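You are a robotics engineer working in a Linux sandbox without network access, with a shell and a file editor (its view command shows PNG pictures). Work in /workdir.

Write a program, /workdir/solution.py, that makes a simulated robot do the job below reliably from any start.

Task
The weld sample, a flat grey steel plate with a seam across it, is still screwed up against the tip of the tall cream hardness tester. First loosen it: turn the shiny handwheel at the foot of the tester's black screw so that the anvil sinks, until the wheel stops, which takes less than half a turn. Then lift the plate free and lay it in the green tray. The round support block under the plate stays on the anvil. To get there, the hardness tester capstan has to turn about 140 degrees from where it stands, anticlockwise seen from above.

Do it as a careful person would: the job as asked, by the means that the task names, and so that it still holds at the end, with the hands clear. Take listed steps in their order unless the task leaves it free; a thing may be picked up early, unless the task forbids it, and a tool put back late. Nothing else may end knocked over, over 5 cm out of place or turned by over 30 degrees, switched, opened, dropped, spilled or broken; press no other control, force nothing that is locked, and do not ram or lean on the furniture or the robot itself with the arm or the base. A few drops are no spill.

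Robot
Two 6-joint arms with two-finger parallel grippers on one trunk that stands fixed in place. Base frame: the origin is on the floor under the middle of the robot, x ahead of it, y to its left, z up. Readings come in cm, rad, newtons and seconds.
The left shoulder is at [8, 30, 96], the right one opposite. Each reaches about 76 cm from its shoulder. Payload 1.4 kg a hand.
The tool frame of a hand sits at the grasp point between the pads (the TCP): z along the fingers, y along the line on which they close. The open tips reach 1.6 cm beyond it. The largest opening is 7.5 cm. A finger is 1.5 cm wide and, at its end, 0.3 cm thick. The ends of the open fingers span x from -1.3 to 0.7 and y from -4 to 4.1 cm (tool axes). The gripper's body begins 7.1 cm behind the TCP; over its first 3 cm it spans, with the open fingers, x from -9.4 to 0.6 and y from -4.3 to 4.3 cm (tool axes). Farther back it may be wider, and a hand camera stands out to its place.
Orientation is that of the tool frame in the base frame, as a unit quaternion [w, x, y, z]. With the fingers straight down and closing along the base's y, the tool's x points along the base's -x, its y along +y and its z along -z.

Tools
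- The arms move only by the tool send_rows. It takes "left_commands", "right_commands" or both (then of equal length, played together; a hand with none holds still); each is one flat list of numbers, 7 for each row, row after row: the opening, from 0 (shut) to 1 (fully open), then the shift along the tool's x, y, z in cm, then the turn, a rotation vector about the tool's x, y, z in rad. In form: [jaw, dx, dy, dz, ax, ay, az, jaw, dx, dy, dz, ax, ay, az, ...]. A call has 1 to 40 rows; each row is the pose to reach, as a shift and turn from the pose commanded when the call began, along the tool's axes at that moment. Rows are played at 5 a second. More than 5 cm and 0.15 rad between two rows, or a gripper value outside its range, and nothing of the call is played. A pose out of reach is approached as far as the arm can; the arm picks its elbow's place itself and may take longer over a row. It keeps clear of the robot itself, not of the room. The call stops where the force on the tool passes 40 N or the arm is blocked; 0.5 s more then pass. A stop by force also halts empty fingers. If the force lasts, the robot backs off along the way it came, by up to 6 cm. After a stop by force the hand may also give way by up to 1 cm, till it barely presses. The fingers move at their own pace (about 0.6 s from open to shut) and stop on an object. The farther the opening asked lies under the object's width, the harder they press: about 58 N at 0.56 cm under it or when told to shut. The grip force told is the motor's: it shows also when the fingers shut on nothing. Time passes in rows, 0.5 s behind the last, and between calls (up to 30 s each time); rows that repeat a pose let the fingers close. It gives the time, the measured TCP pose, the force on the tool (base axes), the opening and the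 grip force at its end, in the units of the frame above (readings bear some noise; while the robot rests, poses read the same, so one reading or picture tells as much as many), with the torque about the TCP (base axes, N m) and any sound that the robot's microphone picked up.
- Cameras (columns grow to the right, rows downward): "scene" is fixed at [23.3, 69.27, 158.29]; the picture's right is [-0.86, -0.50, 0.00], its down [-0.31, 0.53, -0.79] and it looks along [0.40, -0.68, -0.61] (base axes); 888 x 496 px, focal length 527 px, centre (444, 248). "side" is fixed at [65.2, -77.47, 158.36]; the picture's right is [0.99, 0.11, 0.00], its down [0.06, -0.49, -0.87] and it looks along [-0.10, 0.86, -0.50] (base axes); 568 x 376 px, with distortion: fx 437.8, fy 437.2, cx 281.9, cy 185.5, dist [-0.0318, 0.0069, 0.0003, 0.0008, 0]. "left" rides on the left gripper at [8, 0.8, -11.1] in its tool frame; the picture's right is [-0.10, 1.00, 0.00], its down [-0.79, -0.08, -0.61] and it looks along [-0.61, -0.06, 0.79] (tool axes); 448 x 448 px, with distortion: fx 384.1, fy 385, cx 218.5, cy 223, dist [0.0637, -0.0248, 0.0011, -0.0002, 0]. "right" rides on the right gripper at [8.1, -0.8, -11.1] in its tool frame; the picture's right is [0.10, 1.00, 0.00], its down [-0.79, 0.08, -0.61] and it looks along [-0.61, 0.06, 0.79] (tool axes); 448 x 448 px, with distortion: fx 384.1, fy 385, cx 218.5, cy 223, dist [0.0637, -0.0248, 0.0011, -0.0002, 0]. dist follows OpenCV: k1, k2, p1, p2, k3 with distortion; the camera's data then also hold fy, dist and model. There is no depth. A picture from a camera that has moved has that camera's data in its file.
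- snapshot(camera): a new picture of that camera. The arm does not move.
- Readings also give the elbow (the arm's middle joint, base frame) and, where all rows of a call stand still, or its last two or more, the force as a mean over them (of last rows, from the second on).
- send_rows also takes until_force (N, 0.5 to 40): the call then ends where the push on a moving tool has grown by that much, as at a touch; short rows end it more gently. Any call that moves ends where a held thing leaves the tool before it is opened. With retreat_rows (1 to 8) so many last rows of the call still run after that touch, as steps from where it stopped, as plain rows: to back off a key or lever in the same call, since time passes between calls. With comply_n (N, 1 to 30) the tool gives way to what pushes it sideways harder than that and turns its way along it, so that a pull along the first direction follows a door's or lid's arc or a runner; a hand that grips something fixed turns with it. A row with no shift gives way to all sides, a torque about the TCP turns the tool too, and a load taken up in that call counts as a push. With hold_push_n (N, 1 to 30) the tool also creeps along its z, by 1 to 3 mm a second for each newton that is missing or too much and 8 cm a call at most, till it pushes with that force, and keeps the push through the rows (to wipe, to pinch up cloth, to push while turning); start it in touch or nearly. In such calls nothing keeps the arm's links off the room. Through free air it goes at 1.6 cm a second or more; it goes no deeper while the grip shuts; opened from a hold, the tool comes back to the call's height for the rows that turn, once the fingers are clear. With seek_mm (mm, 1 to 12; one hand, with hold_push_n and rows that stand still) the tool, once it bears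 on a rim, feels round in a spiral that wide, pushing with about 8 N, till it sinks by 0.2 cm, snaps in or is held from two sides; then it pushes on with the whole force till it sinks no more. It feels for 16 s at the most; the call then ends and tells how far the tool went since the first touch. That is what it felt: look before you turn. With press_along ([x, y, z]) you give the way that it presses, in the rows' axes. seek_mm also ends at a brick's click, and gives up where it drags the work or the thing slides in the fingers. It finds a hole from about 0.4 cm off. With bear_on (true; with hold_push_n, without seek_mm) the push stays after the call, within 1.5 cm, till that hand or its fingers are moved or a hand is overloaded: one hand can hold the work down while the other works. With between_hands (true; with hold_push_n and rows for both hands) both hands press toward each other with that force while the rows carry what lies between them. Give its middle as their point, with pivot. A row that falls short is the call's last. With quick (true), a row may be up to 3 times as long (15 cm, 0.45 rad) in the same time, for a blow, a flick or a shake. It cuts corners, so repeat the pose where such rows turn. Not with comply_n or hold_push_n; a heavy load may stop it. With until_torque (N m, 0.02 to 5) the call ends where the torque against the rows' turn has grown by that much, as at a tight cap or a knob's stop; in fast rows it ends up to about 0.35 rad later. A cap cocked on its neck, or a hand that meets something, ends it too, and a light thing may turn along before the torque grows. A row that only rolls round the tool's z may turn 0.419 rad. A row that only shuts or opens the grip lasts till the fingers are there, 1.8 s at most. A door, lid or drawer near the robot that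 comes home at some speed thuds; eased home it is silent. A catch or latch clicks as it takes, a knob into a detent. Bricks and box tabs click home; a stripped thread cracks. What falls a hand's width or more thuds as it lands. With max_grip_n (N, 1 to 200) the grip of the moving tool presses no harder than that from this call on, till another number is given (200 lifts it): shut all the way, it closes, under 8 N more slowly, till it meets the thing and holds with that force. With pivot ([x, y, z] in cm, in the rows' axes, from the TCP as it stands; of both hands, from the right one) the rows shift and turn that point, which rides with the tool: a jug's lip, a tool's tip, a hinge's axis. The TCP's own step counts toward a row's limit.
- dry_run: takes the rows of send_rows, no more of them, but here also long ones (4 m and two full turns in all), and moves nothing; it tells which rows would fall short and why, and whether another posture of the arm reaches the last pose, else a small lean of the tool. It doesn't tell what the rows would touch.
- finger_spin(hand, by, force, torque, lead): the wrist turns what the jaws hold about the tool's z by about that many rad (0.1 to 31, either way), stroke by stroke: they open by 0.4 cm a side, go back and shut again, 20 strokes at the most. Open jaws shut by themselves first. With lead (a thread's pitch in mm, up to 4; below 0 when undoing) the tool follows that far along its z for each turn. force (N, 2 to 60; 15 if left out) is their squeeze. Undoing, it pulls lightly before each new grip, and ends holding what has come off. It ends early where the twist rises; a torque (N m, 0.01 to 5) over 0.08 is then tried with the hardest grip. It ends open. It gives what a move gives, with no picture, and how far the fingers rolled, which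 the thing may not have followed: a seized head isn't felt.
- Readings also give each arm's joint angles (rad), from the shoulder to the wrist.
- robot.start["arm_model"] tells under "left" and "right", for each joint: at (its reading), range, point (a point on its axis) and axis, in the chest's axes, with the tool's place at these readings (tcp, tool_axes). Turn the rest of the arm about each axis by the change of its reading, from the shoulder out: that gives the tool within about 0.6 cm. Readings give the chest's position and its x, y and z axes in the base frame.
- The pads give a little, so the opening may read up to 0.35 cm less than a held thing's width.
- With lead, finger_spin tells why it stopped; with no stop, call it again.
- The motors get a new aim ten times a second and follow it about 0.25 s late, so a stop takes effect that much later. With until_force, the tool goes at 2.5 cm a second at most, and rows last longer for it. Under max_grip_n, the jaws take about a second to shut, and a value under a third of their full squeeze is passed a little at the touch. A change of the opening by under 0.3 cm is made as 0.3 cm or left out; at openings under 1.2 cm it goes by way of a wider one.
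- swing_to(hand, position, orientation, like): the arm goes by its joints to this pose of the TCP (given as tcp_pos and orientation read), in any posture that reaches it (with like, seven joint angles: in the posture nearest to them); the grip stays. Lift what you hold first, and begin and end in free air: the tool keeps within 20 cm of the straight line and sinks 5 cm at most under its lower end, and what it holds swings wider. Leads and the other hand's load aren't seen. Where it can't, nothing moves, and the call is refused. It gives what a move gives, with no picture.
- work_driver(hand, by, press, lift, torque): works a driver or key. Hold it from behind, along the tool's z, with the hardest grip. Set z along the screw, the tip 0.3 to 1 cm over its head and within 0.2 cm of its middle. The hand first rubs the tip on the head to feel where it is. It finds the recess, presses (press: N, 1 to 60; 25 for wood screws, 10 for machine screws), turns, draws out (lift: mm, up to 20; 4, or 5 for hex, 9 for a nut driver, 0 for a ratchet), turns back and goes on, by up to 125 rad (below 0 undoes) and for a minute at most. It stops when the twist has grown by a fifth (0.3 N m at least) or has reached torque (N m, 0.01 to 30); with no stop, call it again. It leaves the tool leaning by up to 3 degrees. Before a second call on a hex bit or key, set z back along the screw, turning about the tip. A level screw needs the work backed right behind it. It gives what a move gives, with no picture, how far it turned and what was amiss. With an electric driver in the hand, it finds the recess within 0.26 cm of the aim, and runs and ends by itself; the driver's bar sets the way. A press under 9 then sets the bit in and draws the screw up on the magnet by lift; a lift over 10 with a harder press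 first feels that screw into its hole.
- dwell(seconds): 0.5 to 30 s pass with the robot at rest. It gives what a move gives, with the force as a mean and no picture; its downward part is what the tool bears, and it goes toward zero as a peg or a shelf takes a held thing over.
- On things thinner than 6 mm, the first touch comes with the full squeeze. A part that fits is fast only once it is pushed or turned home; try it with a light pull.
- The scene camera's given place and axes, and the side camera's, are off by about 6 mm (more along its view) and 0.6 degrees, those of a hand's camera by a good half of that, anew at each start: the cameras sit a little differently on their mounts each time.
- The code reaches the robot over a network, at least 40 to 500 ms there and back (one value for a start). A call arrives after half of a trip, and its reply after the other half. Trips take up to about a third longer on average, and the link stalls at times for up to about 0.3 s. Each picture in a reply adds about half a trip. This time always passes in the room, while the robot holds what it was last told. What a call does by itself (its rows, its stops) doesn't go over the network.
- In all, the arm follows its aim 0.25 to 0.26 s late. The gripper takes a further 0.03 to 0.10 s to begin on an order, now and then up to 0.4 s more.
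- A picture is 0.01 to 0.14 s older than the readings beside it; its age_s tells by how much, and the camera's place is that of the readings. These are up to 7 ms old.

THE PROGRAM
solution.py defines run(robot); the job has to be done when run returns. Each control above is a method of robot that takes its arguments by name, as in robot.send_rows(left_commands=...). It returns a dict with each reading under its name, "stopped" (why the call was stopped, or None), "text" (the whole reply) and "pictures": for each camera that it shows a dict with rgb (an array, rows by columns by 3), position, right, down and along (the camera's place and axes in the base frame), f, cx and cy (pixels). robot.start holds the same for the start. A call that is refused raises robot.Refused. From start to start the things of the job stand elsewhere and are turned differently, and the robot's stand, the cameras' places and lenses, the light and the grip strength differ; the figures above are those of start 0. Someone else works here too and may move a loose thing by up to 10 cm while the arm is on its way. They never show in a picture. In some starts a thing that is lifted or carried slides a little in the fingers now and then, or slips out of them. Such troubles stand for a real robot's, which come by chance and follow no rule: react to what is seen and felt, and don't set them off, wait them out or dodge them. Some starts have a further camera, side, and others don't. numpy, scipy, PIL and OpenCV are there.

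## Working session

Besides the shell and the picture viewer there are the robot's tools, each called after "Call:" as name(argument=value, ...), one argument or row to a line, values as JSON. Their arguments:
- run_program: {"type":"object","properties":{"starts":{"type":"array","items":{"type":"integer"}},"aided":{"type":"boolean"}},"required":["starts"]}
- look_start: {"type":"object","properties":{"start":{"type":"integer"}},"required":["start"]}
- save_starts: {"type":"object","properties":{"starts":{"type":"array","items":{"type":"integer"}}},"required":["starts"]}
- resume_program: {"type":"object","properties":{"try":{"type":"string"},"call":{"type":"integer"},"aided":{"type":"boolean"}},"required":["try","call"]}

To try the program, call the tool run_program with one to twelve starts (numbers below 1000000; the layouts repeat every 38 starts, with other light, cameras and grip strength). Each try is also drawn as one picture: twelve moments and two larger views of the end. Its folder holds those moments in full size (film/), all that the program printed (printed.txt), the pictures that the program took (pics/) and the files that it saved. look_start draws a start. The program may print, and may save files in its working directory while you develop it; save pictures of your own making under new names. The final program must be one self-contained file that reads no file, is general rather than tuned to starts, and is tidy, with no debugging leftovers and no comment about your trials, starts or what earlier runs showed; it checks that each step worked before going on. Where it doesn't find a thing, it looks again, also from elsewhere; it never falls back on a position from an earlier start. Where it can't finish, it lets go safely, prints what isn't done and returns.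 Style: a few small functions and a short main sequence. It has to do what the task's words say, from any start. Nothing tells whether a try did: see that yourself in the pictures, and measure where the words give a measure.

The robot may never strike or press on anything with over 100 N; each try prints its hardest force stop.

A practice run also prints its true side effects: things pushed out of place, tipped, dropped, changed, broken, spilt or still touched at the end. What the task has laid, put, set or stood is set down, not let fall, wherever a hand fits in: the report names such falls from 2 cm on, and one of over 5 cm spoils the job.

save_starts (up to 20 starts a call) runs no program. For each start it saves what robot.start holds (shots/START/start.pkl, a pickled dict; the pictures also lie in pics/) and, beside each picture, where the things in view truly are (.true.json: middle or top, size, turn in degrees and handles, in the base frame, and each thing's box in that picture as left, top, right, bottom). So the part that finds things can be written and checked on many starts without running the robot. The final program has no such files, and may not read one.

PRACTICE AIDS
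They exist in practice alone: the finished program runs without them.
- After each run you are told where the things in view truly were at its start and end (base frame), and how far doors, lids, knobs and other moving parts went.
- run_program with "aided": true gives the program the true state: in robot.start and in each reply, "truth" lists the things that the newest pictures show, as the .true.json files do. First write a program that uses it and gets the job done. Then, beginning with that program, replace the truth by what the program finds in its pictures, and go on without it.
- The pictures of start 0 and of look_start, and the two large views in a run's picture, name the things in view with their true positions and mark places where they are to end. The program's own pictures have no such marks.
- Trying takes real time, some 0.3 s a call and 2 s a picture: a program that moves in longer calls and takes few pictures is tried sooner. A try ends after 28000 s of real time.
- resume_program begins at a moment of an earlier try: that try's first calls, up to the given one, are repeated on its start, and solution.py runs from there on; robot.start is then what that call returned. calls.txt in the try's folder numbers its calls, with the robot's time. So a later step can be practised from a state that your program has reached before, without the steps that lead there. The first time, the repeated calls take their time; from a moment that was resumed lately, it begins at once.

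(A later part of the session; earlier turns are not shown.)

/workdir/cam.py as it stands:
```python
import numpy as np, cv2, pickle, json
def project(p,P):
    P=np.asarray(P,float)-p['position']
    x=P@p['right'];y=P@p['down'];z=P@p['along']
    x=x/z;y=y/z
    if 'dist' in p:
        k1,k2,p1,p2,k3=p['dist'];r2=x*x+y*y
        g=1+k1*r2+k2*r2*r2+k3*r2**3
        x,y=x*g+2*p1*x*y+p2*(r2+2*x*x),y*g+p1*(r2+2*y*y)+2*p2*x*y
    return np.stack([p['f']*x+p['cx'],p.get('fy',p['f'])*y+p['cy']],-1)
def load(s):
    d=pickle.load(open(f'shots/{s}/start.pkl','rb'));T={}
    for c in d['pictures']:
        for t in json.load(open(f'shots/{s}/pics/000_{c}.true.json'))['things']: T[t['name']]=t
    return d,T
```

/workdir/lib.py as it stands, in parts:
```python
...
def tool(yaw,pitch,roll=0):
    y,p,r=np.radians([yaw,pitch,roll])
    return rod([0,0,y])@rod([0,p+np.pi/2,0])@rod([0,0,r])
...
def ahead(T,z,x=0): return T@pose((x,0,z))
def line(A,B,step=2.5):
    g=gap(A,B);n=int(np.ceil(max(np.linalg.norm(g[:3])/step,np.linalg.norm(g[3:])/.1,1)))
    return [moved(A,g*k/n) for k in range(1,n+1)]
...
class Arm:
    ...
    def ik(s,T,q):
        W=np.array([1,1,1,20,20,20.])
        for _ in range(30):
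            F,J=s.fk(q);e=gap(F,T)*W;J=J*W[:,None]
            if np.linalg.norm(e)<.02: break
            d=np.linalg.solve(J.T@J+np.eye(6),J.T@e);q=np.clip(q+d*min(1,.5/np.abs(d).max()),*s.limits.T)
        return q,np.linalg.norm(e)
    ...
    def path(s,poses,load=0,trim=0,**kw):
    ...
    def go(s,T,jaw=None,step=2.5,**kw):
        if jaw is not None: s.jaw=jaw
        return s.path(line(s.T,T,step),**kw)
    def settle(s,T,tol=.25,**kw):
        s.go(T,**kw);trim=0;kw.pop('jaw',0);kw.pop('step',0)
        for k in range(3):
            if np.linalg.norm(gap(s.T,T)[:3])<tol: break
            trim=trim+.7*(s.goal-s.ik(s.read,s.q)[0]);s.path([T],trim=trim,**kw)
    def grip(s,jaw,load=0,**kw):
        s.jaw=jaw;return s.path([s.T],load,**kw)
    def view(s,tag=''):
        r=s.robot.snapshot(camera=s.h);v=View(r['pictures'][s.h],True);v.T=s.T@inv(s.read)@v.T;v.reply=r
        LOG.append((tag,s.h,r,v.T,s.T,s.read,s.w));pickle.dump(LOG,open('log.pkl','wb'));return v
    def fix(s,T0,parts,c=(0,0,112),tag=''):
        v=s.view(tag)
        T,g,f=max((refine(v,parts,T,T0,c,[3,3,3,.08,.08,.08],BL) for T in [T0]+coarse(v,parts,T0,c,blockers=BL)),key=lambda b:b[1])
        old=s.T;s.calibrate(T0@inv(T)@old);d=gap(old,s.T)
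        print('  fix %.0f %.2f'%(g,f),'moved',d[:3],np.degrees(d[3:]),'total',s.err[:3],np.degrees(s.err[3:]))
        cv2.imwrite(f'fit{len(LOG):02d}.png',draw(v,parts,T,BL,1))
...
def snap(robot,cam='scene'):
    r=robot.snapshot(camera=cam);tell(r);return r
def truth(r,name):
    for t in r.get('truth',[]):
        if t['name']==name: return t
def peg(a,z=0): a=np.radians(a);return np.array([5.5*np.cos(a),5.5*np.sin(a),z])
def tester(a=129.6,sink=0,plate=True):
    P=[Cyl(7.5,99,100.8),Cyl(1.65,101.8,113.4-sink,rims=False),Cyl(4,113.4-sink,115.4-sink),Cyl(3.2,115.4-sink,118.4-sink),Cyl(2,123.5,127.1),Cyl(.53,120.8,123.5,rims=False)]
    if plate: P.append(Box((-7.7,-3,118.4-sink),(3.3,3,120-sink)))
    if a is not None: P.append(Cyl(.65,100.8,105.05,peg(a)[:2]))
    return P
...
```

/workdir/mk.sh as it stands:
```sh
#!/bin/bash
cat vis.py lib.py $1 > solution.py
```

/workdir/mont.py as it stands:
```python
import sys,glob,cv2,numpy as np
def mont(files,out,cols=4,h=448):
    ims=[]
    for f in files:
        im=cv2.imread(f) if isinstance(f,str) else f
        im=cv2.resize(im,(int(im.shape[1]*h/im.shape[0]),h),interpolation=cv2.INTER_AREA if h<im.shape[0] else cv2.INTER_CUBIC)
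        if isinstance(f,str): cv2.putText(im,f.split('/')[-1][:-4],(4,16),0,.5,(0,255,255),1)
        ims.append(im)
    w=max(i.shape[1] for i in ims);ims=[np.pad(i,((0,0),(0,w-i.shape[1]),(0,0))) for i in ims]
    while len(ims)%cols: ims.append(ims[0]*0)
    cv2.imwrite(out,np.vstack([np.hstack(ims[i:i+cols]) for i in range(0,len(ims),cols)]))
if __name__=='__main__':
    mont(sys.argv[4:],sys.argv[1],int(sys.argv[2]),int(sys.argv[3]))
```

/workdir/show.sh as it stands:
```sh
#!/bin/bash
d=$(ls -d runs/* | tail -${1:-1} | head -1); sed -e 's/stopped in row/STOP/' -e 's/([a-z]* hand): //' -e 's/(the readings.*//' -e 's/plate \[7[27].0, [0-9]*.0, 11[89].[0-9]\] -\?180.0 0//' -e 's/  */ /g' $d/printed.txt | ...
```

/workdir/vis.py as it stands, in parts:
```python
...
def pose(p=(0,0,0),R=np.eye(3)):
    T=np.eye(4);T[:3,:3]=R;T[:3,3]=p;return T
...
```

```bash
cd /workdir && python3 mont.py v/a.png 3 400 runs/008_start11/film/0[1-9]*.png runs/008_start11/film/1*.png && python3 -c "
import cv2;im=cv2.imread('v/a.png');print(im.shape)"; ./show.sh 6 | head -50
```

```text
(1600, 1920, 3)
t=2.3 l p [ 40.09 28.11 105.51] e [ 0.09 0.11 -0.49] [-0. 0.7 0.2] F [-3.2 0.7 -3.8] M [-0.03, -0.07, -0.01] w 7.49 0.1 elb 1.34 
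t=5.0 l p [ 49.62 8.07 112.7 ] e [-0.58 0.07 0.7 ] [-0.4 -0.4 -0.2] F [-2.4 4.2 -2.7] M [-0.04, 0.05, -0.12] w 7.49 0.0 elb 1.22 
 fix 343 0.68 moved [-0.76 1.32 -1.33] [ 3.01 4.75 -1.92] total [-0.76 1.32 -1.33] [ 3.01 4.75 -1.92]
 truth wheel 140.4 block [74.2, 5.0, 116.9]
t=8.0 l p [ 64.8 11.04 104.91] e [-0.04 -0.35 0.43] [ 0.4 -0.3 -0.1] F [-6.5 1.9 -0.2] M [0.02, 0.09, 0.03] w 7.49 0.0 elb 1.63 
t=8.9 l p [ 65.02 11.4 104.73] e [0.18 0.02 0.25] [-0.1 -0.3 0.2] F [-1.4 0. 0.8] M [0.04, 0.06, 0.03] w 7.49 0.1 elb 1.63 
t=9.7 l p [ 64.99 11.3 104.68] e [ 0.16 -0.08 0.21] [-0.1 -0.3 -0.2] F [ 0.2 -0.8 1.8] M [0.01, 0.04, 0.0] w 7.49 0.1 elb 1.64 
t=10.6 l p [ 64.84 11.44 104.09] e [ 0.01 0.05 -0.39] [0.1 0.3 0.1] F [-2.4 0.4 -0.4] M [-0.01, -0.09, 0.01] w 7.49 0.0 elb 1.65 
 fix 170 0.53 moved [-0.49 0.1 -0.97] [0.22 0.45 1.72] total [-0.48 0.63 -3.05] [ 3.15 5.25 -0.2 ]
 truth wheel 140.4 block [74.2, 5.0, 116.9]
t=12.3 l p [ 67.43 10.39 104.22] e [-0.19 0.03 0.16] [-0.2 -0.3 0.3] F [-10.1 3.2 -0.8] M [-0.07, -0.12, 0.02] w 3.8 0.0 elb 1.45 
t=13.1 l p [ 67.55 10.34 103.73] e [-0.08 -0.02 -0.33] [-0.2 0.1 -0.2] F [-5.2 1.3 -0.3] M [-0.07, -0.04, 0.02] w 3.8 0.1 elb 1.45 
t=14.0 l p [ 67.68 10.35 104.11] e [ 0.05 -0.02 0.06] [-0.1 -0.2 -0. ] F [-10.5 2.7 -1.6] M [-0.1, -0.09, 0.04] w 3.8 0.1 elb 1.43 
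t=15.2 l p [ 70.43 9.44 103.89] e [0.01 0.1 0.25] [ 0.1 -0.1 -0.1] F [-8.6 2.5 -2.3] M [-0.05, -0.06, 0.0] w 3.8 0.0 elb 1.24 
t=16.1 l p [ 70.45 9.37 103.52] e [ 0.04 0.03 -0.12] [ 0.2 0.2 -0.1] F [-7.2 2.3 -0.4] M [-0.03, -0.02, -0.01] w 3.8 0.0 elb 1.24 
t=18.6 l p [ 70.4 9.09 103.74] e [-0.06 -0.28 0.22] [-0.3 0.2 -0.4] F [-7. 2.1 -0.2] M [0.02, -0.12, -0.02] w 1.18 23.2 elb 1.23 
 truth wheel 140.8 block [74.2, 5.0, 116.9]
t=20.5 l p [ 70.08 8.46 103.91] e [1.32 1.48 0.26] [-0.6 -1.9 2.3] F [ 9.3 -1.1 0.8] M [-0.16, -0.1, 0.02] w 1.18 22.8 elb 1.28 
 truth wheel 138.7 block [74.2, 5.0, 116.9]
t=22.6 l p [ 69.14 7.34 103.82] e [0.64 3.19 0.17] [ 0.2 -0. 5.6] F [-3.4 7.7 0.3] M [-0.37, -0.1, -0.02] w 1.22 21.4 elb 1.27 
 truth wheel 126.5 block [74.2, 5.0, 116.9]
t=24.3 l p [ 68.96 1.3 103.81] e [-0.74 -0.26 0.19] [ 0.3 0.6 -0.4] F [-6.5 9.5 0.3] M [-0.24, 0.0, -0.04] w 1.22 19.7 elb 1.18 
 truth wheel 61.4 block [74.2, 5.0, 116.7]
t=26.5 l p [ 71.07 -0.75 103.84] e [-0.52 -0.87 0.22] [-0.3 0. -1.5] F [-9. 9.5 -0.7] M [-0.26, -0.03, -0.05] w 1.14 21.4 elb 0.94 
 truth wheel 33.2 block [74.2, 5.0, 116.6]
t=28.3 l p [ 72.31 -0.57 104.02] e [-0.66 -0.26 0.4 ] [-0.9 0.2 3.2] F [10.1 -5.6 3.1] M [0.03, 0.22, 0.19] w 1.1 20.3 elb 0.78 STOP 4 the force on the tool passed its limit at 51 N 
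 truth wheel 24.0 block [74.2, 5.0, 116.6]
t=29.5 l p [ 72.53 -0.4 104.08] e [-1.39 -0.01 0.46] [-1.2 0.3 4.6] F [11.5 -6.9 3.4] M [0.1, 0.28, 0.17] w 1.1 20.1 elb 0.76 STOP 3 the force on the tool passed its limit at 44 N 
 truth wheel 23.0 block [74.2, 5.0, 116.6]
t=30.8 l p [ 72.63 -0.39 104.09] e [-2.25 -0.07 0.47] [-1.2 0.6 6.1] F [ 8.9 -6.1 2. ] M [0.0, 0.05, 0.28] w 1.1 20.4 elb 0.72 STOP 2 the force on the tool passed its limit at 45 N 
 truth wheel 22.3 block [74.2, 5.0, 116.6]
t=32.3 l p [ 72.21 -1.4 104.02] e [-0.42 -1.01 -0.07] [ 0.3 -0.1 -1.8] F [ 3.3 -4.1 0.6] M [0.04, -0.27, 0.31] w 3.38 0.0 elb 0.73 ['stops so far: 3, the hardest at 51 N']
t=33.5 l p [ 67.28 1.34 104.75] e [0.69 0.68 0.32] [-0.4 -0.6 0.1] F [ 9.7 -5.5 1.6] M [0.0, 0.15, 0.08] w 3.42 0.1 elb 1.29 ['stops so far: 3, the hardest at 51 N']
 truth wheel 22.5 block [74.2, 5.0, 116.6]
t=36.0 l p [ 50.15 5.39 114.46] e [-0.05 0.39 0.46] [-0.7 -0.8 -0.2] F [-5.2 4.7 -6.2] M [-0.04, -0.08, -0.05] w 7.49 0.0 elb 0.46 ['stops so far: 3, the hardest at 51 N']
 fix 349 0.66 moved [ 0.94 -0.04 -0.71] [ 0.92 0.48 -1.35] total [-0.58 1.24 -2.95] [ 4.13 5.7 -1.52]
 truth wheel 22.5 block [74.2, 5.0, 116.6]
t=39.1 l p [ 57.78 4.84 118.55] e [ 0.08 -0.16 -0.45] [ 0.9 1. -0.2] F [ 4.4 -2.2 3.1] M [0.05, 0.08, -0.09] w 7.49 0.1 elb 1.43 ['stops so far: 3, the hardest at 51 N']
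t=40.0 l p [ 57.83 4.94 118.38] e [ 0.13 -0.06 -0.62] [0.6 0.5 0.1] F [-0.5 0.3 -1.3] M [-0.04, 0.0, 0.0] w 7.49 0.0 elb 1.45 ['stops so far: 3, the hardest at 51 N']
t=40.8 l p [ 57.74 4.95 118.68] e [ 0.04 -0.05 -0.32] [ 0.3 0.2 -0.1] F [ 2.4 -2.1 0.6] M [0.04, -0.01, -0.03] w 7.49 0.0 elb 1.45 ['stops so far: 3, the hardest at 51 N']
t=41.7 l p [ 57.68 4.97 118.97] e [-0.02 -0.03 -0.03] [-0. -0.1 0.1] F [ 1.1 -0.7 -1.6] M [0.02, -0.09, -0.02] w 7.49 0.1 elb 1.45 ['stops so far: 3, the hardest at 51 N']
 fix 110 0.70 moved [-0.45 0.37 0.35] [ 0.84 -3.19 0.47] total [ 0.67 0.22 -3.19] [ 4.98 2.53 -0.9 ]
 truth wheel 22.5 block [74.2, 5.0, 116.6]
t=43.7 l p [ 62.97 5.21 120.38] e [-0.73 0.21 1.38] [-0.9 -1.2 0.1] F [-10.6 6.7 -7.1] M [-0.09, -0.15, 0.01] w 7.49 0.0 elb 1.04 ['stops so far: 3, the hardest at 51 N']
t=44.6 l p [ 63.69 4.88 119.03] e [-0.01 -0.12 0.03] [-0.1 -0.1 0.2] F [-1.3 -0.5 0.1] M [0.03, 0.06, 0.04] w 7.49 0.0 elb 1.03 ['stops so far: 3, the hardest at 51 N']
 fix 110 0.63 moved [ 0.23 -0.22 0.45] [-0.67 0.27 -1.2 ] total [ 0.83 0.12 -2.75] [ 4.33 2.75 -2.13]
 truth wheel 22.5 block [74.2, 5.0, 116.6]
t=46.5 l p [ 66.71 5.01 119.06] e [0.01 0.01 0.06] [-0.6 -0.3 -0.4] F [-9.6 5.4 -5. ] M [-0.05, -0.05, 0.05] w 7.49 0.2 elb 0.86 ['stops so far: 3, the hardest at 51 N']
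t=47.8 l p [ 69.69 4.95 119.42] e [-0.01 -0.05 0.42] [-0.3 -0.5 0.1] F [-6.8 2.4 -2.1] M [-0.07, -0.12, 0.05] w 7.49 0.1 elb 0.33 ['stops so far: 3, the hardest at 51 N']
t=48.6 l p [ 69.63 5.01 119.15] e [-0.07 0.01 0.15] [-0.1 -0. 0.2] F [-6.5 2.7 -2.6] M [-0.07, -0.14, 0.07] w 7.49 0.0 elb 0.38 ['stops so far: 3, the hardest at 51 N']
```

View /workdir/v/a.png

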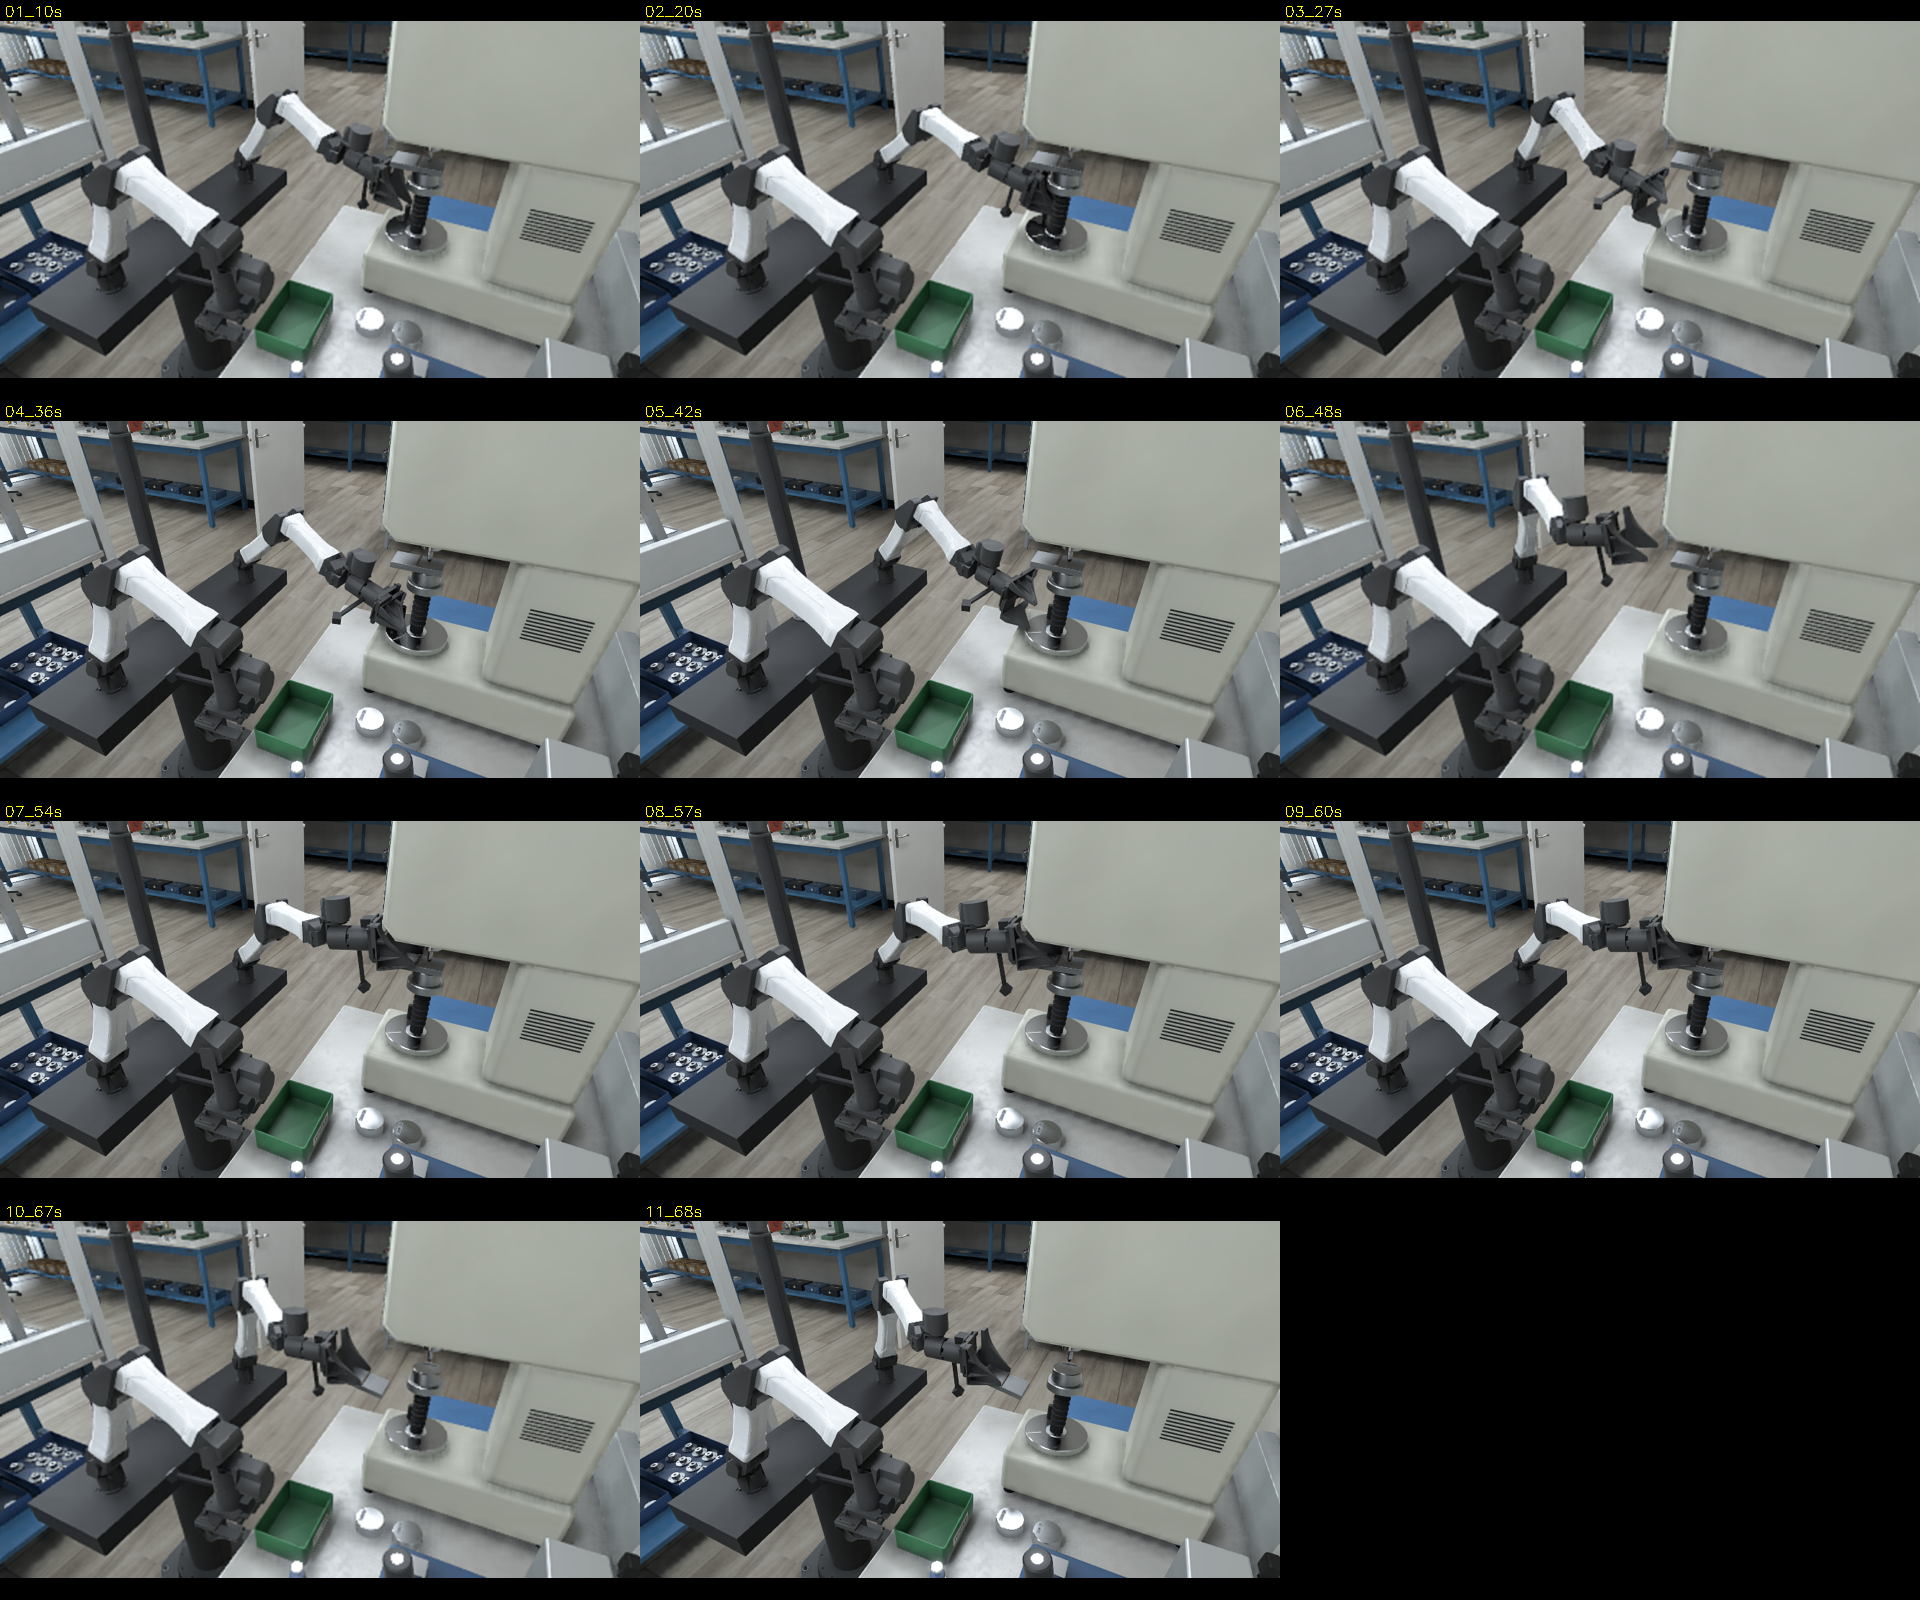

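```bash
cd /workdir && python3 -c "
import cv2,glob
from mont import mont
a=[]
for f,b in [('runs/008_start11/film/02_20s.png',(300,100,480,280)),('runs/008_start11/film/04_36s.png',(300,100,480,280)),('runs/008_start11/film/11_68s.png',(300,60,480,240))]:
    im=cv2.imread(f);print(im.shape);a.append(im[b[1]:b[3],b[0]:b[2]])
print(sorted(glob.glob('runs/003_start11/pics/*scene.png')))
im=cv2.imread('start0/pics/000_scene.png');a.append(im[310:490,380:560])
mont([(255*(x/255.)**.6).astype('uint8') for x in a],'v/a.png',2,640)
"; python3 - <<'E'
from cam import *
for s in range(20):
    d,T=load(s);p=T['hardness tester capstan']['pivot'];t=T.get('tested tray')
    print(s,p[:2],t and (np.round(np.array(t['centre'][:2]),1).tolist(),t['yaw'],np.round(np.array(t['centre'][:2])-p[:2],1).tolist()),list(d['pictures']),np.round(d['pictures']['scene']['position']).tolist())
print(d['arm_model']['left']['range'])
E
```

```text
(400, 640, 3)
(400, 640, 3)
(400, 640, 3)
['runs/003_start11/pics/000_scene.png', 'runs/003_start11/pics/020_scene.png', 'runs/003_start11/pics/022_scene.png', 'runs/003_start11/pics/024_scene.png', 'runs/003_start11/pics/026_scene.png', 'runs/003_start11/pics/028_scene.png', 'runs/003_start11/pics/030_scene.png', 'runs/003_start11/pics/032_scene.png', 'runs/003_start11/pics/034_scene.png', 'runs/003_start11/pics/038_scene.png', 'runs/003_start11/pics/055_scene.png', 'runs/003_start11/pics/057_scene.png', 'runs/003_start11/pics/060_scene.png', 'runs/003_start11/pics/062_scene.png', 'runs/003_start11/pics/064_scene.png', 'runs/003_start11/pics/066_scene.png', 'runs/003_start11/pics/068_scene.png', 'runs/003_start11/pics/070_scene.png', 'runs/003_start11/pics/072_scene.png', 'runs/003_start11/pics/074_scene.png', 'runs/003_start11/pics/076_scene.png', 'runs/003_start11/pics/078_scene.png',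 'runs/003_start11/pics/081_scene.png']
0 [79.2, 20.0] ([59.8, -6.0], -23.0, [-19.4, -26.0]) ['scene', 'right', 'left', 'side'] [23.0, 69.0, 158.0]
1 [74.2, 5.0] ([56.9, -39.2], 179.0, [-17.3, -44.2]) ['scene', 'right', 'left', 'side'] [-16.0, -92.0, 180.0]
2 [74.2, 5.0] ([56.9, -36.8], 179.0, [-17.3, -41.8]) ['scene', 'right', 'left', 'side'] [-6.0, -58.0, 161.0]
3 [74.2, 25.0] ([56.9, -19.6], 179.0, [-17.3, -44.6]) ['scene', 'right', 'left', 'side'] [-33.0, 62.0, 174.0]
4 [74.2, 5.0] ([51.9, -28.0], -78.0, [-22.3, -33.0]) ['scene', 'right', 'left', 'side'] [22.0, -51.0, 184.0]
5 [79.2, 20.0] ([56.1, -13.7], 90.0, [-23.1, -33.7]) ['scene', 'right', 'left', 'side'] [25.0, -49.0, 182.0]
6 [74.2, 5.0] ([56.9, -35.3], 179.0, [-17.3, -40.3]) ['scene', 'right', 'left', 'side'] [11.0, -64.0, 171.0]
7 [74.2, 5.0] ([56.9, -31.8], 179.0, [-17.3, -36.8]) ['scene', 'right', 'left', 'side'] [1.0, -56.0, 166.0]
8 [74.2, 15.0] ([56.9, -19.6], 179.0, [-17.3, -34.6]) ['scene', 'right', 'left', 'side'] [-2.0, 52.0, 158.0]
9 [79.2, 20.0] ([61.9, -26.9], 179.0, [-17.3, -46.9]) ['scene', 'right', 'left', 'side'] [95.0, -68.0, 164.0]
10 [74.2, 20.0] ([53.6, -15.9], 87.0, [-20.6, -35.9]) ['scene', 'right', 'left', 'side'] [24.0, 66.0, 164.0]
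11 [74.2, 5.0] ([55.1, -22.4], 91.0, [-19.1, -27.4]) ['scene', 'right', 'left', 'side'] [83.0, -71.0, 157.0]
12 [79.2, 20.0] ([61.9, -14.8], 179.0, [-17.3, -34.8]) ['scene', 'right', 'left', 'side'] [3.0, 46.0, 217.0]
13 [79.2, 25.0] ([61.9, -20.6], 179.0, [-17.3, -45.6]) ['scene', 'right', 'left', 'side'] [17.0, -65.0, 160.0]
14 [79.2, 20.0] ([61.9, -20.2], 179.0, [-17.3, -40.2]) ['scene', 'right', 'left', 'side'] [7.0, 52.0, 166.0]
15 [79.2, 20.0] ([61.9, -20.1], 179.0, [-17.3, -40.1]) ['scene', 'right', 'left', 'side'] [23.0, -44.0, 184.0]
16 [74.2, 5.0] ([56.9, -29.0], 179.0, [-17.3, -34.0]) ['scene', 'right', 'left', 'side'] [8.0, 54.0, 165.0]
17 [79.2, 20.0] ([61.9, -23.4], 179.0, [-17.3, -43.4]) ['scene', 'right', 'left', 'side'] [20.0, 54.0, 175.0]
18 [74.2, 5.0] ([53.5, -24.2], 179.0, [-20.7, -29.2]) ['scene', 'right', 'left', 'side'] [5.0, 58.0, 166.0]
19 [74.2, 5.0] ([56.9, -32.9], 179.0, [-17.3, -37.9]) ['scene', 'right', 'left', 'side'] [25.0, -72.0, 167.0]
[[-2.58309, 3.01942], [-1.53589, 2.05949], [0.0, 0.0], [0.03491, 3.05433], [-1.53589, 1.53589], [0.03491, 3.10669], [-2.05949, 2.05949]]
```

View /workdir/v/a.png

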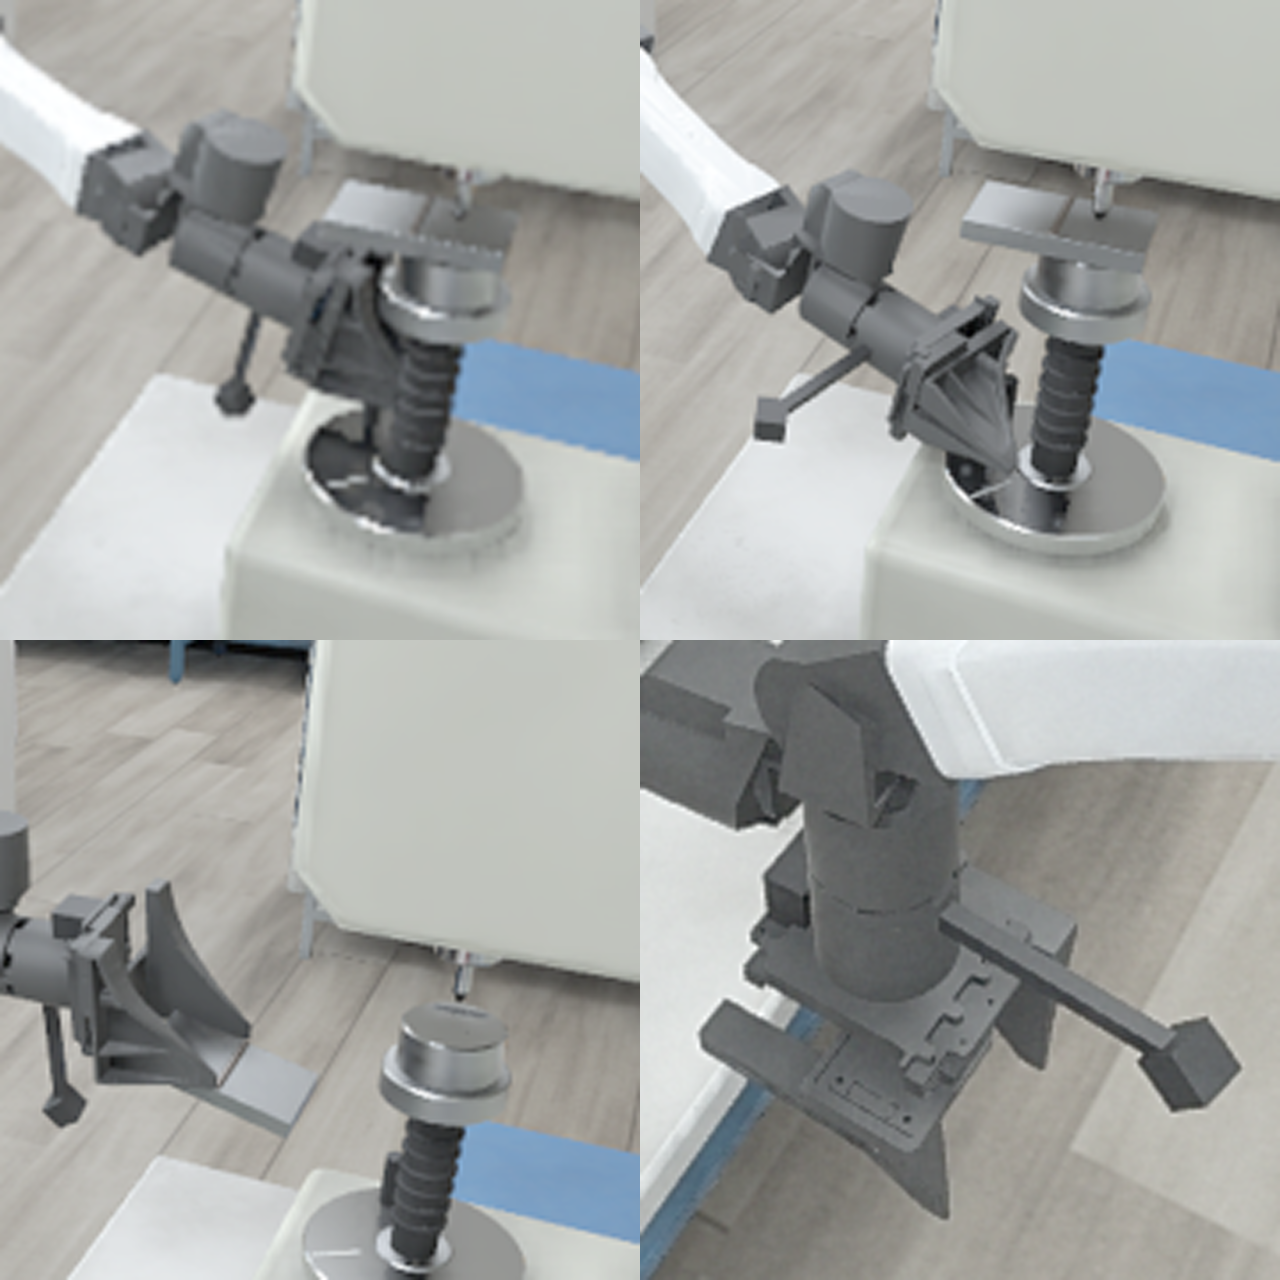

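```bash
cd /workdir && cat > off.py <<'E'
exec(open('vis.py').read());exec(open('lib.py').read())
from cam import load
class Rb: pass
rb=Rb();rb.start=load(11)[0]
L=Arm(rb,'left');Rr=Arm(rb,'right')
E
cat > t6.py <<'E'
exec(open('off.py').read())
for piv in [(74.2,5),(79.2,20),(79.2,15),(79.2,25),(74.2,25)]:
    piv=np.r_[piv,0];az=np.degrees(np.arctan2(piv[1]-5.5-30,piv[0]-6));o=[]
    for p,r in [(8,0),(14,0),(18,0),(22,0),(8,-30),(14,-30),(8,-45),(8,-90),(8,90)]:
        q,e=L.ik(ahead(pose(piv+peg(270,103.5),tool(az,p,r)),-2.1),L.q);o.append('%.2f'%q[2]+('!'if e>.1 else ''))
    o.append('| plate')
    for yaw,p,x in [(0,-10,-4.5),(0,-5,-4.5),(0,0,-4.5),(0,0,-5.2),(0,-5,-5.2)]:
        q,e=L.ik(pose(piv+(x,0,118.9),tool(yaw,p)),L.q);o.append('%.2f'%q[2]+('!'if e>.1 else ''))
    print(piv,round(az),*o)
E
python3 t6.py
```

```text
[74.2  5.   0. ] -24 0.76 0.24 0.14! 0.65! 0.79 0.43 0.83 0.96 0.96 | plate 0.85 0.69 0.24 0.51 0.77
[79.2 20.   0. ] -12 0.74 0.24! 0.14! 0.63! 0.77 0.39 0.81 0.95 0.95 | plate 0.88 0.73 0.41 0.58 0.81
[79.2 15.   0. ] -16 0.51 0.14! 0.68! 0.63! 0.57 0.46! 0.62 0.81 0.81 | plate 0.74 0.52 0.40! 0.24! 0.65
[79.2 25.   0. ] -8 0.86 0.56 0.12! 0.63! 0.89 0.62 0.92 1.04 1.04 | plate 0.96 0.82 0.59 0.70 0.89
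[74.2 25.   0. ] -9 1.30 1.15 1.02 0.85 1.32 1.18 1.34 1.43 1.43 | plate 1.34 1.24 1.12 1.17 1.29
```

```bash
cd /workdir && cat > e6.py <<'E'
def angle(p): return np.degrees(np.arctan2(p[1],p[0]))%360
def run(robot):
    L=Arm(robot,'left')
    piv=np.array(truth(robot.start,'hardness tester capstan')['pivot'])*[1,1,0];T0=pose(piv)
    az=np.degrees(np.arctan2(piv[1]-30,piv[0]-6))
    L.go(pose([40,28,106],tool(0,70)))
    L.go(pose(piv+(-24,3,112),tool(az/2,35)));L.fix(T0,tester())
    R=tool(az,8);a0=129.6
    G=lambda a: ahead(pose(piv+peg(a,103.6),R),0)
    L.go(ahead(G(a0),-6));L.fix(T0,tester())
    L.settle(ahead(G(a0),-3),jaw=.5)
    L.settle(G(a0),step=1)
    L.grip(0,max_grip_n=25)
    g=L.T;t=peg(a0+90)/5.5
    for d in (2.5,4.5,6):
        L.path(line(pose(t*(d-2))@g,pose(t*d)@g,.7));snap(robot)
        a=angle(L.T[:3,3]-g[:3,3]+peg(a0));print('angle',a)
        if a>a0+25: break
    L.path([G(b) for b in np.linspace(a+15,235,10)]);snap(robot)
    L.grip(.45);L.go(ahead(L.T,-6));r=snap(robot)
    a=270-truth(r,'hardness tester capstan')['now']
    R=tool(az-4,6,-50)
    P=lambda a: ahead(pose(piv+peg(a,103.3),R),-2.1,.3)
    L.go(ahead(P(a),-5),jaw=1);L.fix(T0,tester(a,.26))
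    L.grip(.27,max_grip_n=200)
    L.settle(ahead(P(a),-1.5));L.view()
    L.path(line(L.T,P(a),.5)+[P(b) for b in np.linspace(a,262,8)[1:]]);snap(robot);L.view()
    L.path([pose((x,0,0))@P(270) for x in np.arange(-.4,2.1,.4)],until_force=25);snap(robot);L.view()
    L.go(ahead(L.T,-6));L.grip(1);L.fix(T0,tester(270,.39));snap(robot)
E
./mk.sh e6.py
```

```text
(no output)
```

Call:
run_program(
  starts=[11],
  aided=true,
)

```text
start 11: the program ran to its end; ended at 38 s after 36 calls; force stops 2, the hardest at 40 N; side effects: hardness capstan is still touched; picture: runs/009_start11/film.png
truly, at the start (base frame, cm): hardness tester capstan middle [74.1, 5.1, 100.2], turned to 140.4 degrees (shut 0.0, open 1260.0); weld sample middle [72.0, 5.0, 119.2], turned -180.0 degrees; tested tray inside top [55.1, -22.4, 86.4], turned 91.0 degrees; tested tray middle [55.1, -22.4, 89.0], turned 91.0 degrees; spring plunger middle [61.5, -34.0, 87.8], turned -90.0 degrees; blue plunger pin middle [61.5, -34.0, 90.4], slid to -0.0 (shut 0.0, open 1.8); spring plunger middle [61.5, -41.0, 87.8], turned -90.0 degrees; red plunger pin middle [61.5, -41.0, 90.4], slid to -0.0 (shut 0.0, open 1.8); spring plunger middle [61.5, -48.0, 87.8], turned -90.0 degrees; hardness test block middle [70.0, -15.0, 87.5], turned -90.0 degrees; hardness test block middle [78.5, -15.0, 87.5], turned -90.0 degrees; spring tester power button middle [78.4, -42.8, 107.5], slid to -0.0 (shut 0.0, open 0.3)
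truly, at the end (base frame, cm): hardness tester capstan middle [74.2, 4.9, 100.2], turned to 0.0 degrees (shut 0.0, open 1260.0); weld sample middle [72.0, 5.0, 118.8], turned -180.0 degrees; tested tray inside top [55.1, -22.4, 86.4], turned 91.0 degrees; hardness tester anvil middle [74.2, 5.0, 107.9], slid to -0.0 (shut 0.0, open 3.5); hardness test block middle [74.2, 5.0, 116.5], turned -180.0 degrees; tested tray middle [55.1, -22.4, 89.0], turned 91.0 degrees; hardness tester indenter middle [74.2, 5.0, 122.4], slid to -0.0 (shut 0.0, open 0.6); spring plunger middle [61.5, -34.0, 87.8], turned -90.0 degrees; blue plunger pin middle [61.5, -34.0, 90.4], slid to -0.0 (shut 0.0, open 1.8); spring plunger middle [61.5, -41.0, 87.8], turned -90.0 degrees; red plunger pin middle [61.5, -41.0, 90.4], slid to -0.0 (shut 0.0, open 1.8); hardness test block middle [70.0, -15.0, 87.5], turned -90.0 degrees; hardness test block middle [78.5, -15.0, 87.5], turned -90.0 degrees; spring plunger middle [61.5, -48.0, 87.8], turned -90.0 degrees; hardness tester start button middle [64.6, 1.5, 135.2], slid to -0.0 (shut 0.0, open 0.3); hardness tester power button middle [64.6, 10.0, 134.7], slid to -0.0 (shut 0.0, open 0.3)
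truly, parts that move: hardness tester capstan turns from 0 (shut) to 1260 (open) degrees: 140.4 at the start, -0 to 141.2 on the way, 0 at the end; blue plunger pin slides from 0 (shut) to 18 (open) mm: -0 at the start, -0 to -0 on the way, -0 at the end; red plunger pin slides from 0 (shut) to 18 (open) mm: -0 at the start, -0 to -0 on the way, -0 at the end; spring tester power button slides from 0 (shut) to 3 (open) mm: -0 at the start, -0 to -0 on the way, -0 at the end; hardness tester anvil slides from 0 (shut) to 35 (open) mm: 3.9 at the start, -0 to 3.9 on the way, -0 at the end; hardness tester power button slides from 0 (shut) to 3 (open) mm: -0 at the start, -0 to -0 on the way, -0 at the end; hardness tester indenter slides from 0 (shut) to 6 (open) mm: -0 at the start, -0 to -0 on the way, -0 at the end; hardness tester start button slides from 0 (shut) to 3 (open) mm: -0 at the start, -0 to -0 on the way, -0 at the end
.0 0 blk [74.2, 5.0]
angle 147.73968373817382
t=18.1 l3 p [ 68.45   6.46 104.32] [-18.8   3.6  -0.3] e [1.36 0.4  0.37] lag 1.6 4 F [22.2 -7.   0.4] w 1.1 24.5 elb 1.35  
    truth wheel 113.1 plate [72.0, 5.0, 119.1] -180.0 0 blk [74.2, 5.0]
angle 162.5275127280126
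t=20.4 l10 p [ 68.62   6.21 103.87] [-13.6  13.9   0.8] e [-2.43  5.71  0.27] lag 6.3 8 F [ 9.4 -3.5  3.8] w 1.06 23.0 elb 1.11 stopped in row 8 (left hand): the force on the tool passed its limit at 40 N (the rea 
    truth wheel 107.4 plate [72.0, 5.0, 119.1] -180.0 0 blk [74.2, 5.0]
t=21.6 l1 p [ 68.62   6.18 103.85] [-13.8  13.6   0.8] e [ 0.01 -0.03 -0.02] lag 0.0 0 F [1.3 0.7 1.9] w 3.38 0.1 elb 1.11  
t=22.9 l3 p [ 62.92   7.24 104.72] [-14.5  13.5   0.7] e [-0.04 -0.32 -0.54] lag 0.9 1 F [ 7.2 -2.8  1.5] w 3.38 0.0 elb 1.49  
    truth wheel 107.4 plate [72.0, 5.0, 119.1] -180.0 0 blk [74.2, 5.0]
t=25.5 l9 p [ 62.56   9.29 103.51] [-25.    5.3 -49.5] e [ 0.17 -0.04 -0.34] lag 0.8 2 F [0.  0.5 2.5] w 7.49 0.1 elb 1.74  
  fix 146 0.53 moved [ 0.64 -0.11  0.13] [-1.09 -1.21 -2.23] total [ 0.7   0.95 -0.54] [ 2.66  5.51 -1.73]
t=27.0 l1 p [ 63.18   9.02 103.71] [-27.9   2.9 -49.6] e [-0.03 -0.15  0.08] lag 0.2 1 F [-4.9  0.5  1.7] w 1.98 0.0 elb 1.75  
t=28.1 l2 p [ 65.46   7.66 103.24] [-25.1   5.5 -49.9] e [-0.11 -0.25 -0.24] lag 0.3 2 F [-14.3   5.4  -0.3] w 1.98 0.0 elb 1.60  
t=28.9 l1 p [ 65.48   7.78 103.4 ] [-25.2   6.  -50. ] e [-0.09 -0.13 -0.09] lag 1.5 2 F [-8.9  2.6 -2.5] w 1.98 0.0 elb 1.59  
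t=32.2 l11 p [ 70.26  -0.24 103.13] [-26.9   6.2 -50. ] e [-1.15 -0.44 -0.2 ] lag 1.3 3 F [ 5.8 -2.   1.5] w 1.98 0.0 elb 1.07 stopped in row 11 (left hand): the force on the tool passed its limit at 40 N (the re 
    truth wheel -0.0 plate [72.0, 5.0, 118.8] -180.0 0 blk [74.2, 5.0]
t=34.1 l7 p [ 70.53   0.08 103.04] [-26.2   7.5 -50. ] e [-3.65 -0.07 -0.29] lag 3.8 2 F [ 4.8 -2.   1.7] w 1.98 0.2 elb 1.04 stopped in row 1 (left hand): the force on the tool changed by as much as was asked;  
    truth wheel -0.0 plate [72.0, 5.0, 118.8] -180.0 0 blk [74.2, 5.0]
t=35.8 l3 p [ 65.34   2.79 103.32] [-25.6   7.7 -50. ] e [ 0.15  0.09 -0.5 ] lag 1.0 1 F [ 9.7 -4.7  1.1] w 1.98 0.1 elb 1.48  
t=37.1 l1 p [ 65.43   2.44 104.24] [-25.9   5.3 -50.4] e [ 0.09 -0.35  0.91] lag 1.0 2 F [ 0.6 -0.3  0.4] w 7.45 0.1 elb 1.48  
  fix 139 0.53 moved [ 0.48 -0.38 -0.09] [ 0.39 -2.45  0.6 ] total [ 0.84  0.32 -1.4 ] [ 3.06  3.08 -1.06]
    truth wheel 0.0 plate [72.0, 5.0, 118.8] -180.0 0 blk [74.2, 5.0]
```

```bash
cd /workdir && ./show.sh | sed -n 9,20p; ls runs/009_start11/pics/*.png | xargs -n1 basename | tr '\n' ' '; python3 -c "
import cv2,glob
from mont import mont
a=[]
fs=sorted(glob.glob('runs/009_start11/pics/*scene.png'))
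for f in fs[2:]:
    im=cv2.imread(f);a.append(im[110:330,400:650])
fs=sorted(glob.glob('runs/009_start11/pics/*left.png'))
a+=[cv2.imread(f) for f in fs[-5:]]
mont([(255*(x/255.)**.7).astype('uint8') for x in a],'v/a.png',4,440)
"
```

```text
t=12.6 l3 p [ 70.67 9.37 103.95] [-20.3 7.8 -0. ] e [-0.02 0.13 0.35] lag 0.8 1 F [-9.2 3.1 -2.4] w 3.8 0.1 elb 1.20 
t=13.5 l1 p [ 70.7 9.29 103.84] [-19.9 7.8 0.1] e [0.01 0.05 0.24] lag 1.3 1 F [-2.1 1.8 4.1] w 3.8 0.0 elb 1.20 
t=14.8 l1 p [ 70.56 8.93 103.95] [-20.6 7.7 -0.2] e [-0.15 -0.35 0.1 ] lag 0.4 1 F [-1.3 1. -0.5] w 1.06 3.8 elb 1.20 
t=16.6 l3 p [ 69.4 7.64 104.17] [-19. 5.2 -0.3] e [0.77 0.3 0.22] lag 1.1 3 F [ 9. -2. -1.9] w 1.1 25.4 elb 1.30 
 truth wheel 127.7 blk [74.2, 5.0]
angle 147.73968373817382
t=18.1 l3 p [ 68.45 6.46 104.32] [-18.8 3.6 -0.3] e [1.36 0.4 0.37] lag 1.6 4 F [22.2 -7. 0.4] w 1.1 24.5 elb 1.35 
 truth wheel 113.1 blk [74.2, 5.0]
angle 162.5275127280126
t=20.4 l10 p [ 68.62 6.21 103.87] [-13.6 13.9 0.8] e [-2.43 5.71 0.27] lag 6.3 8 F [ 9.4 -3.5 3.8] w 1.06 23.0 elb 1.11 STOP 8 the force on the tool passed its limit at 40 N (the rea 
 truth wheel 107.4 blk [74.2, 5.0]
t=21.6 l1 p [ 68.62 6.18 103.85] [-13.8 13.6 0.8] e [ 0.01 -0.03 -0.02] lag 0.0 0 F [1.3 0.7 1.9] w 3.38 0.1 elb 1.11 
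000_left.png 000_right.png 000_scene.png 000_side.png 003_left.png 006_left.png 016_scene.png 018_scene.png 020_scene.png 023_scene.png 025_left.png 030_left.png 032_scene.png 033_left.png 035_scene.png 036_left.png 039_left.png 040_scene.png 
```

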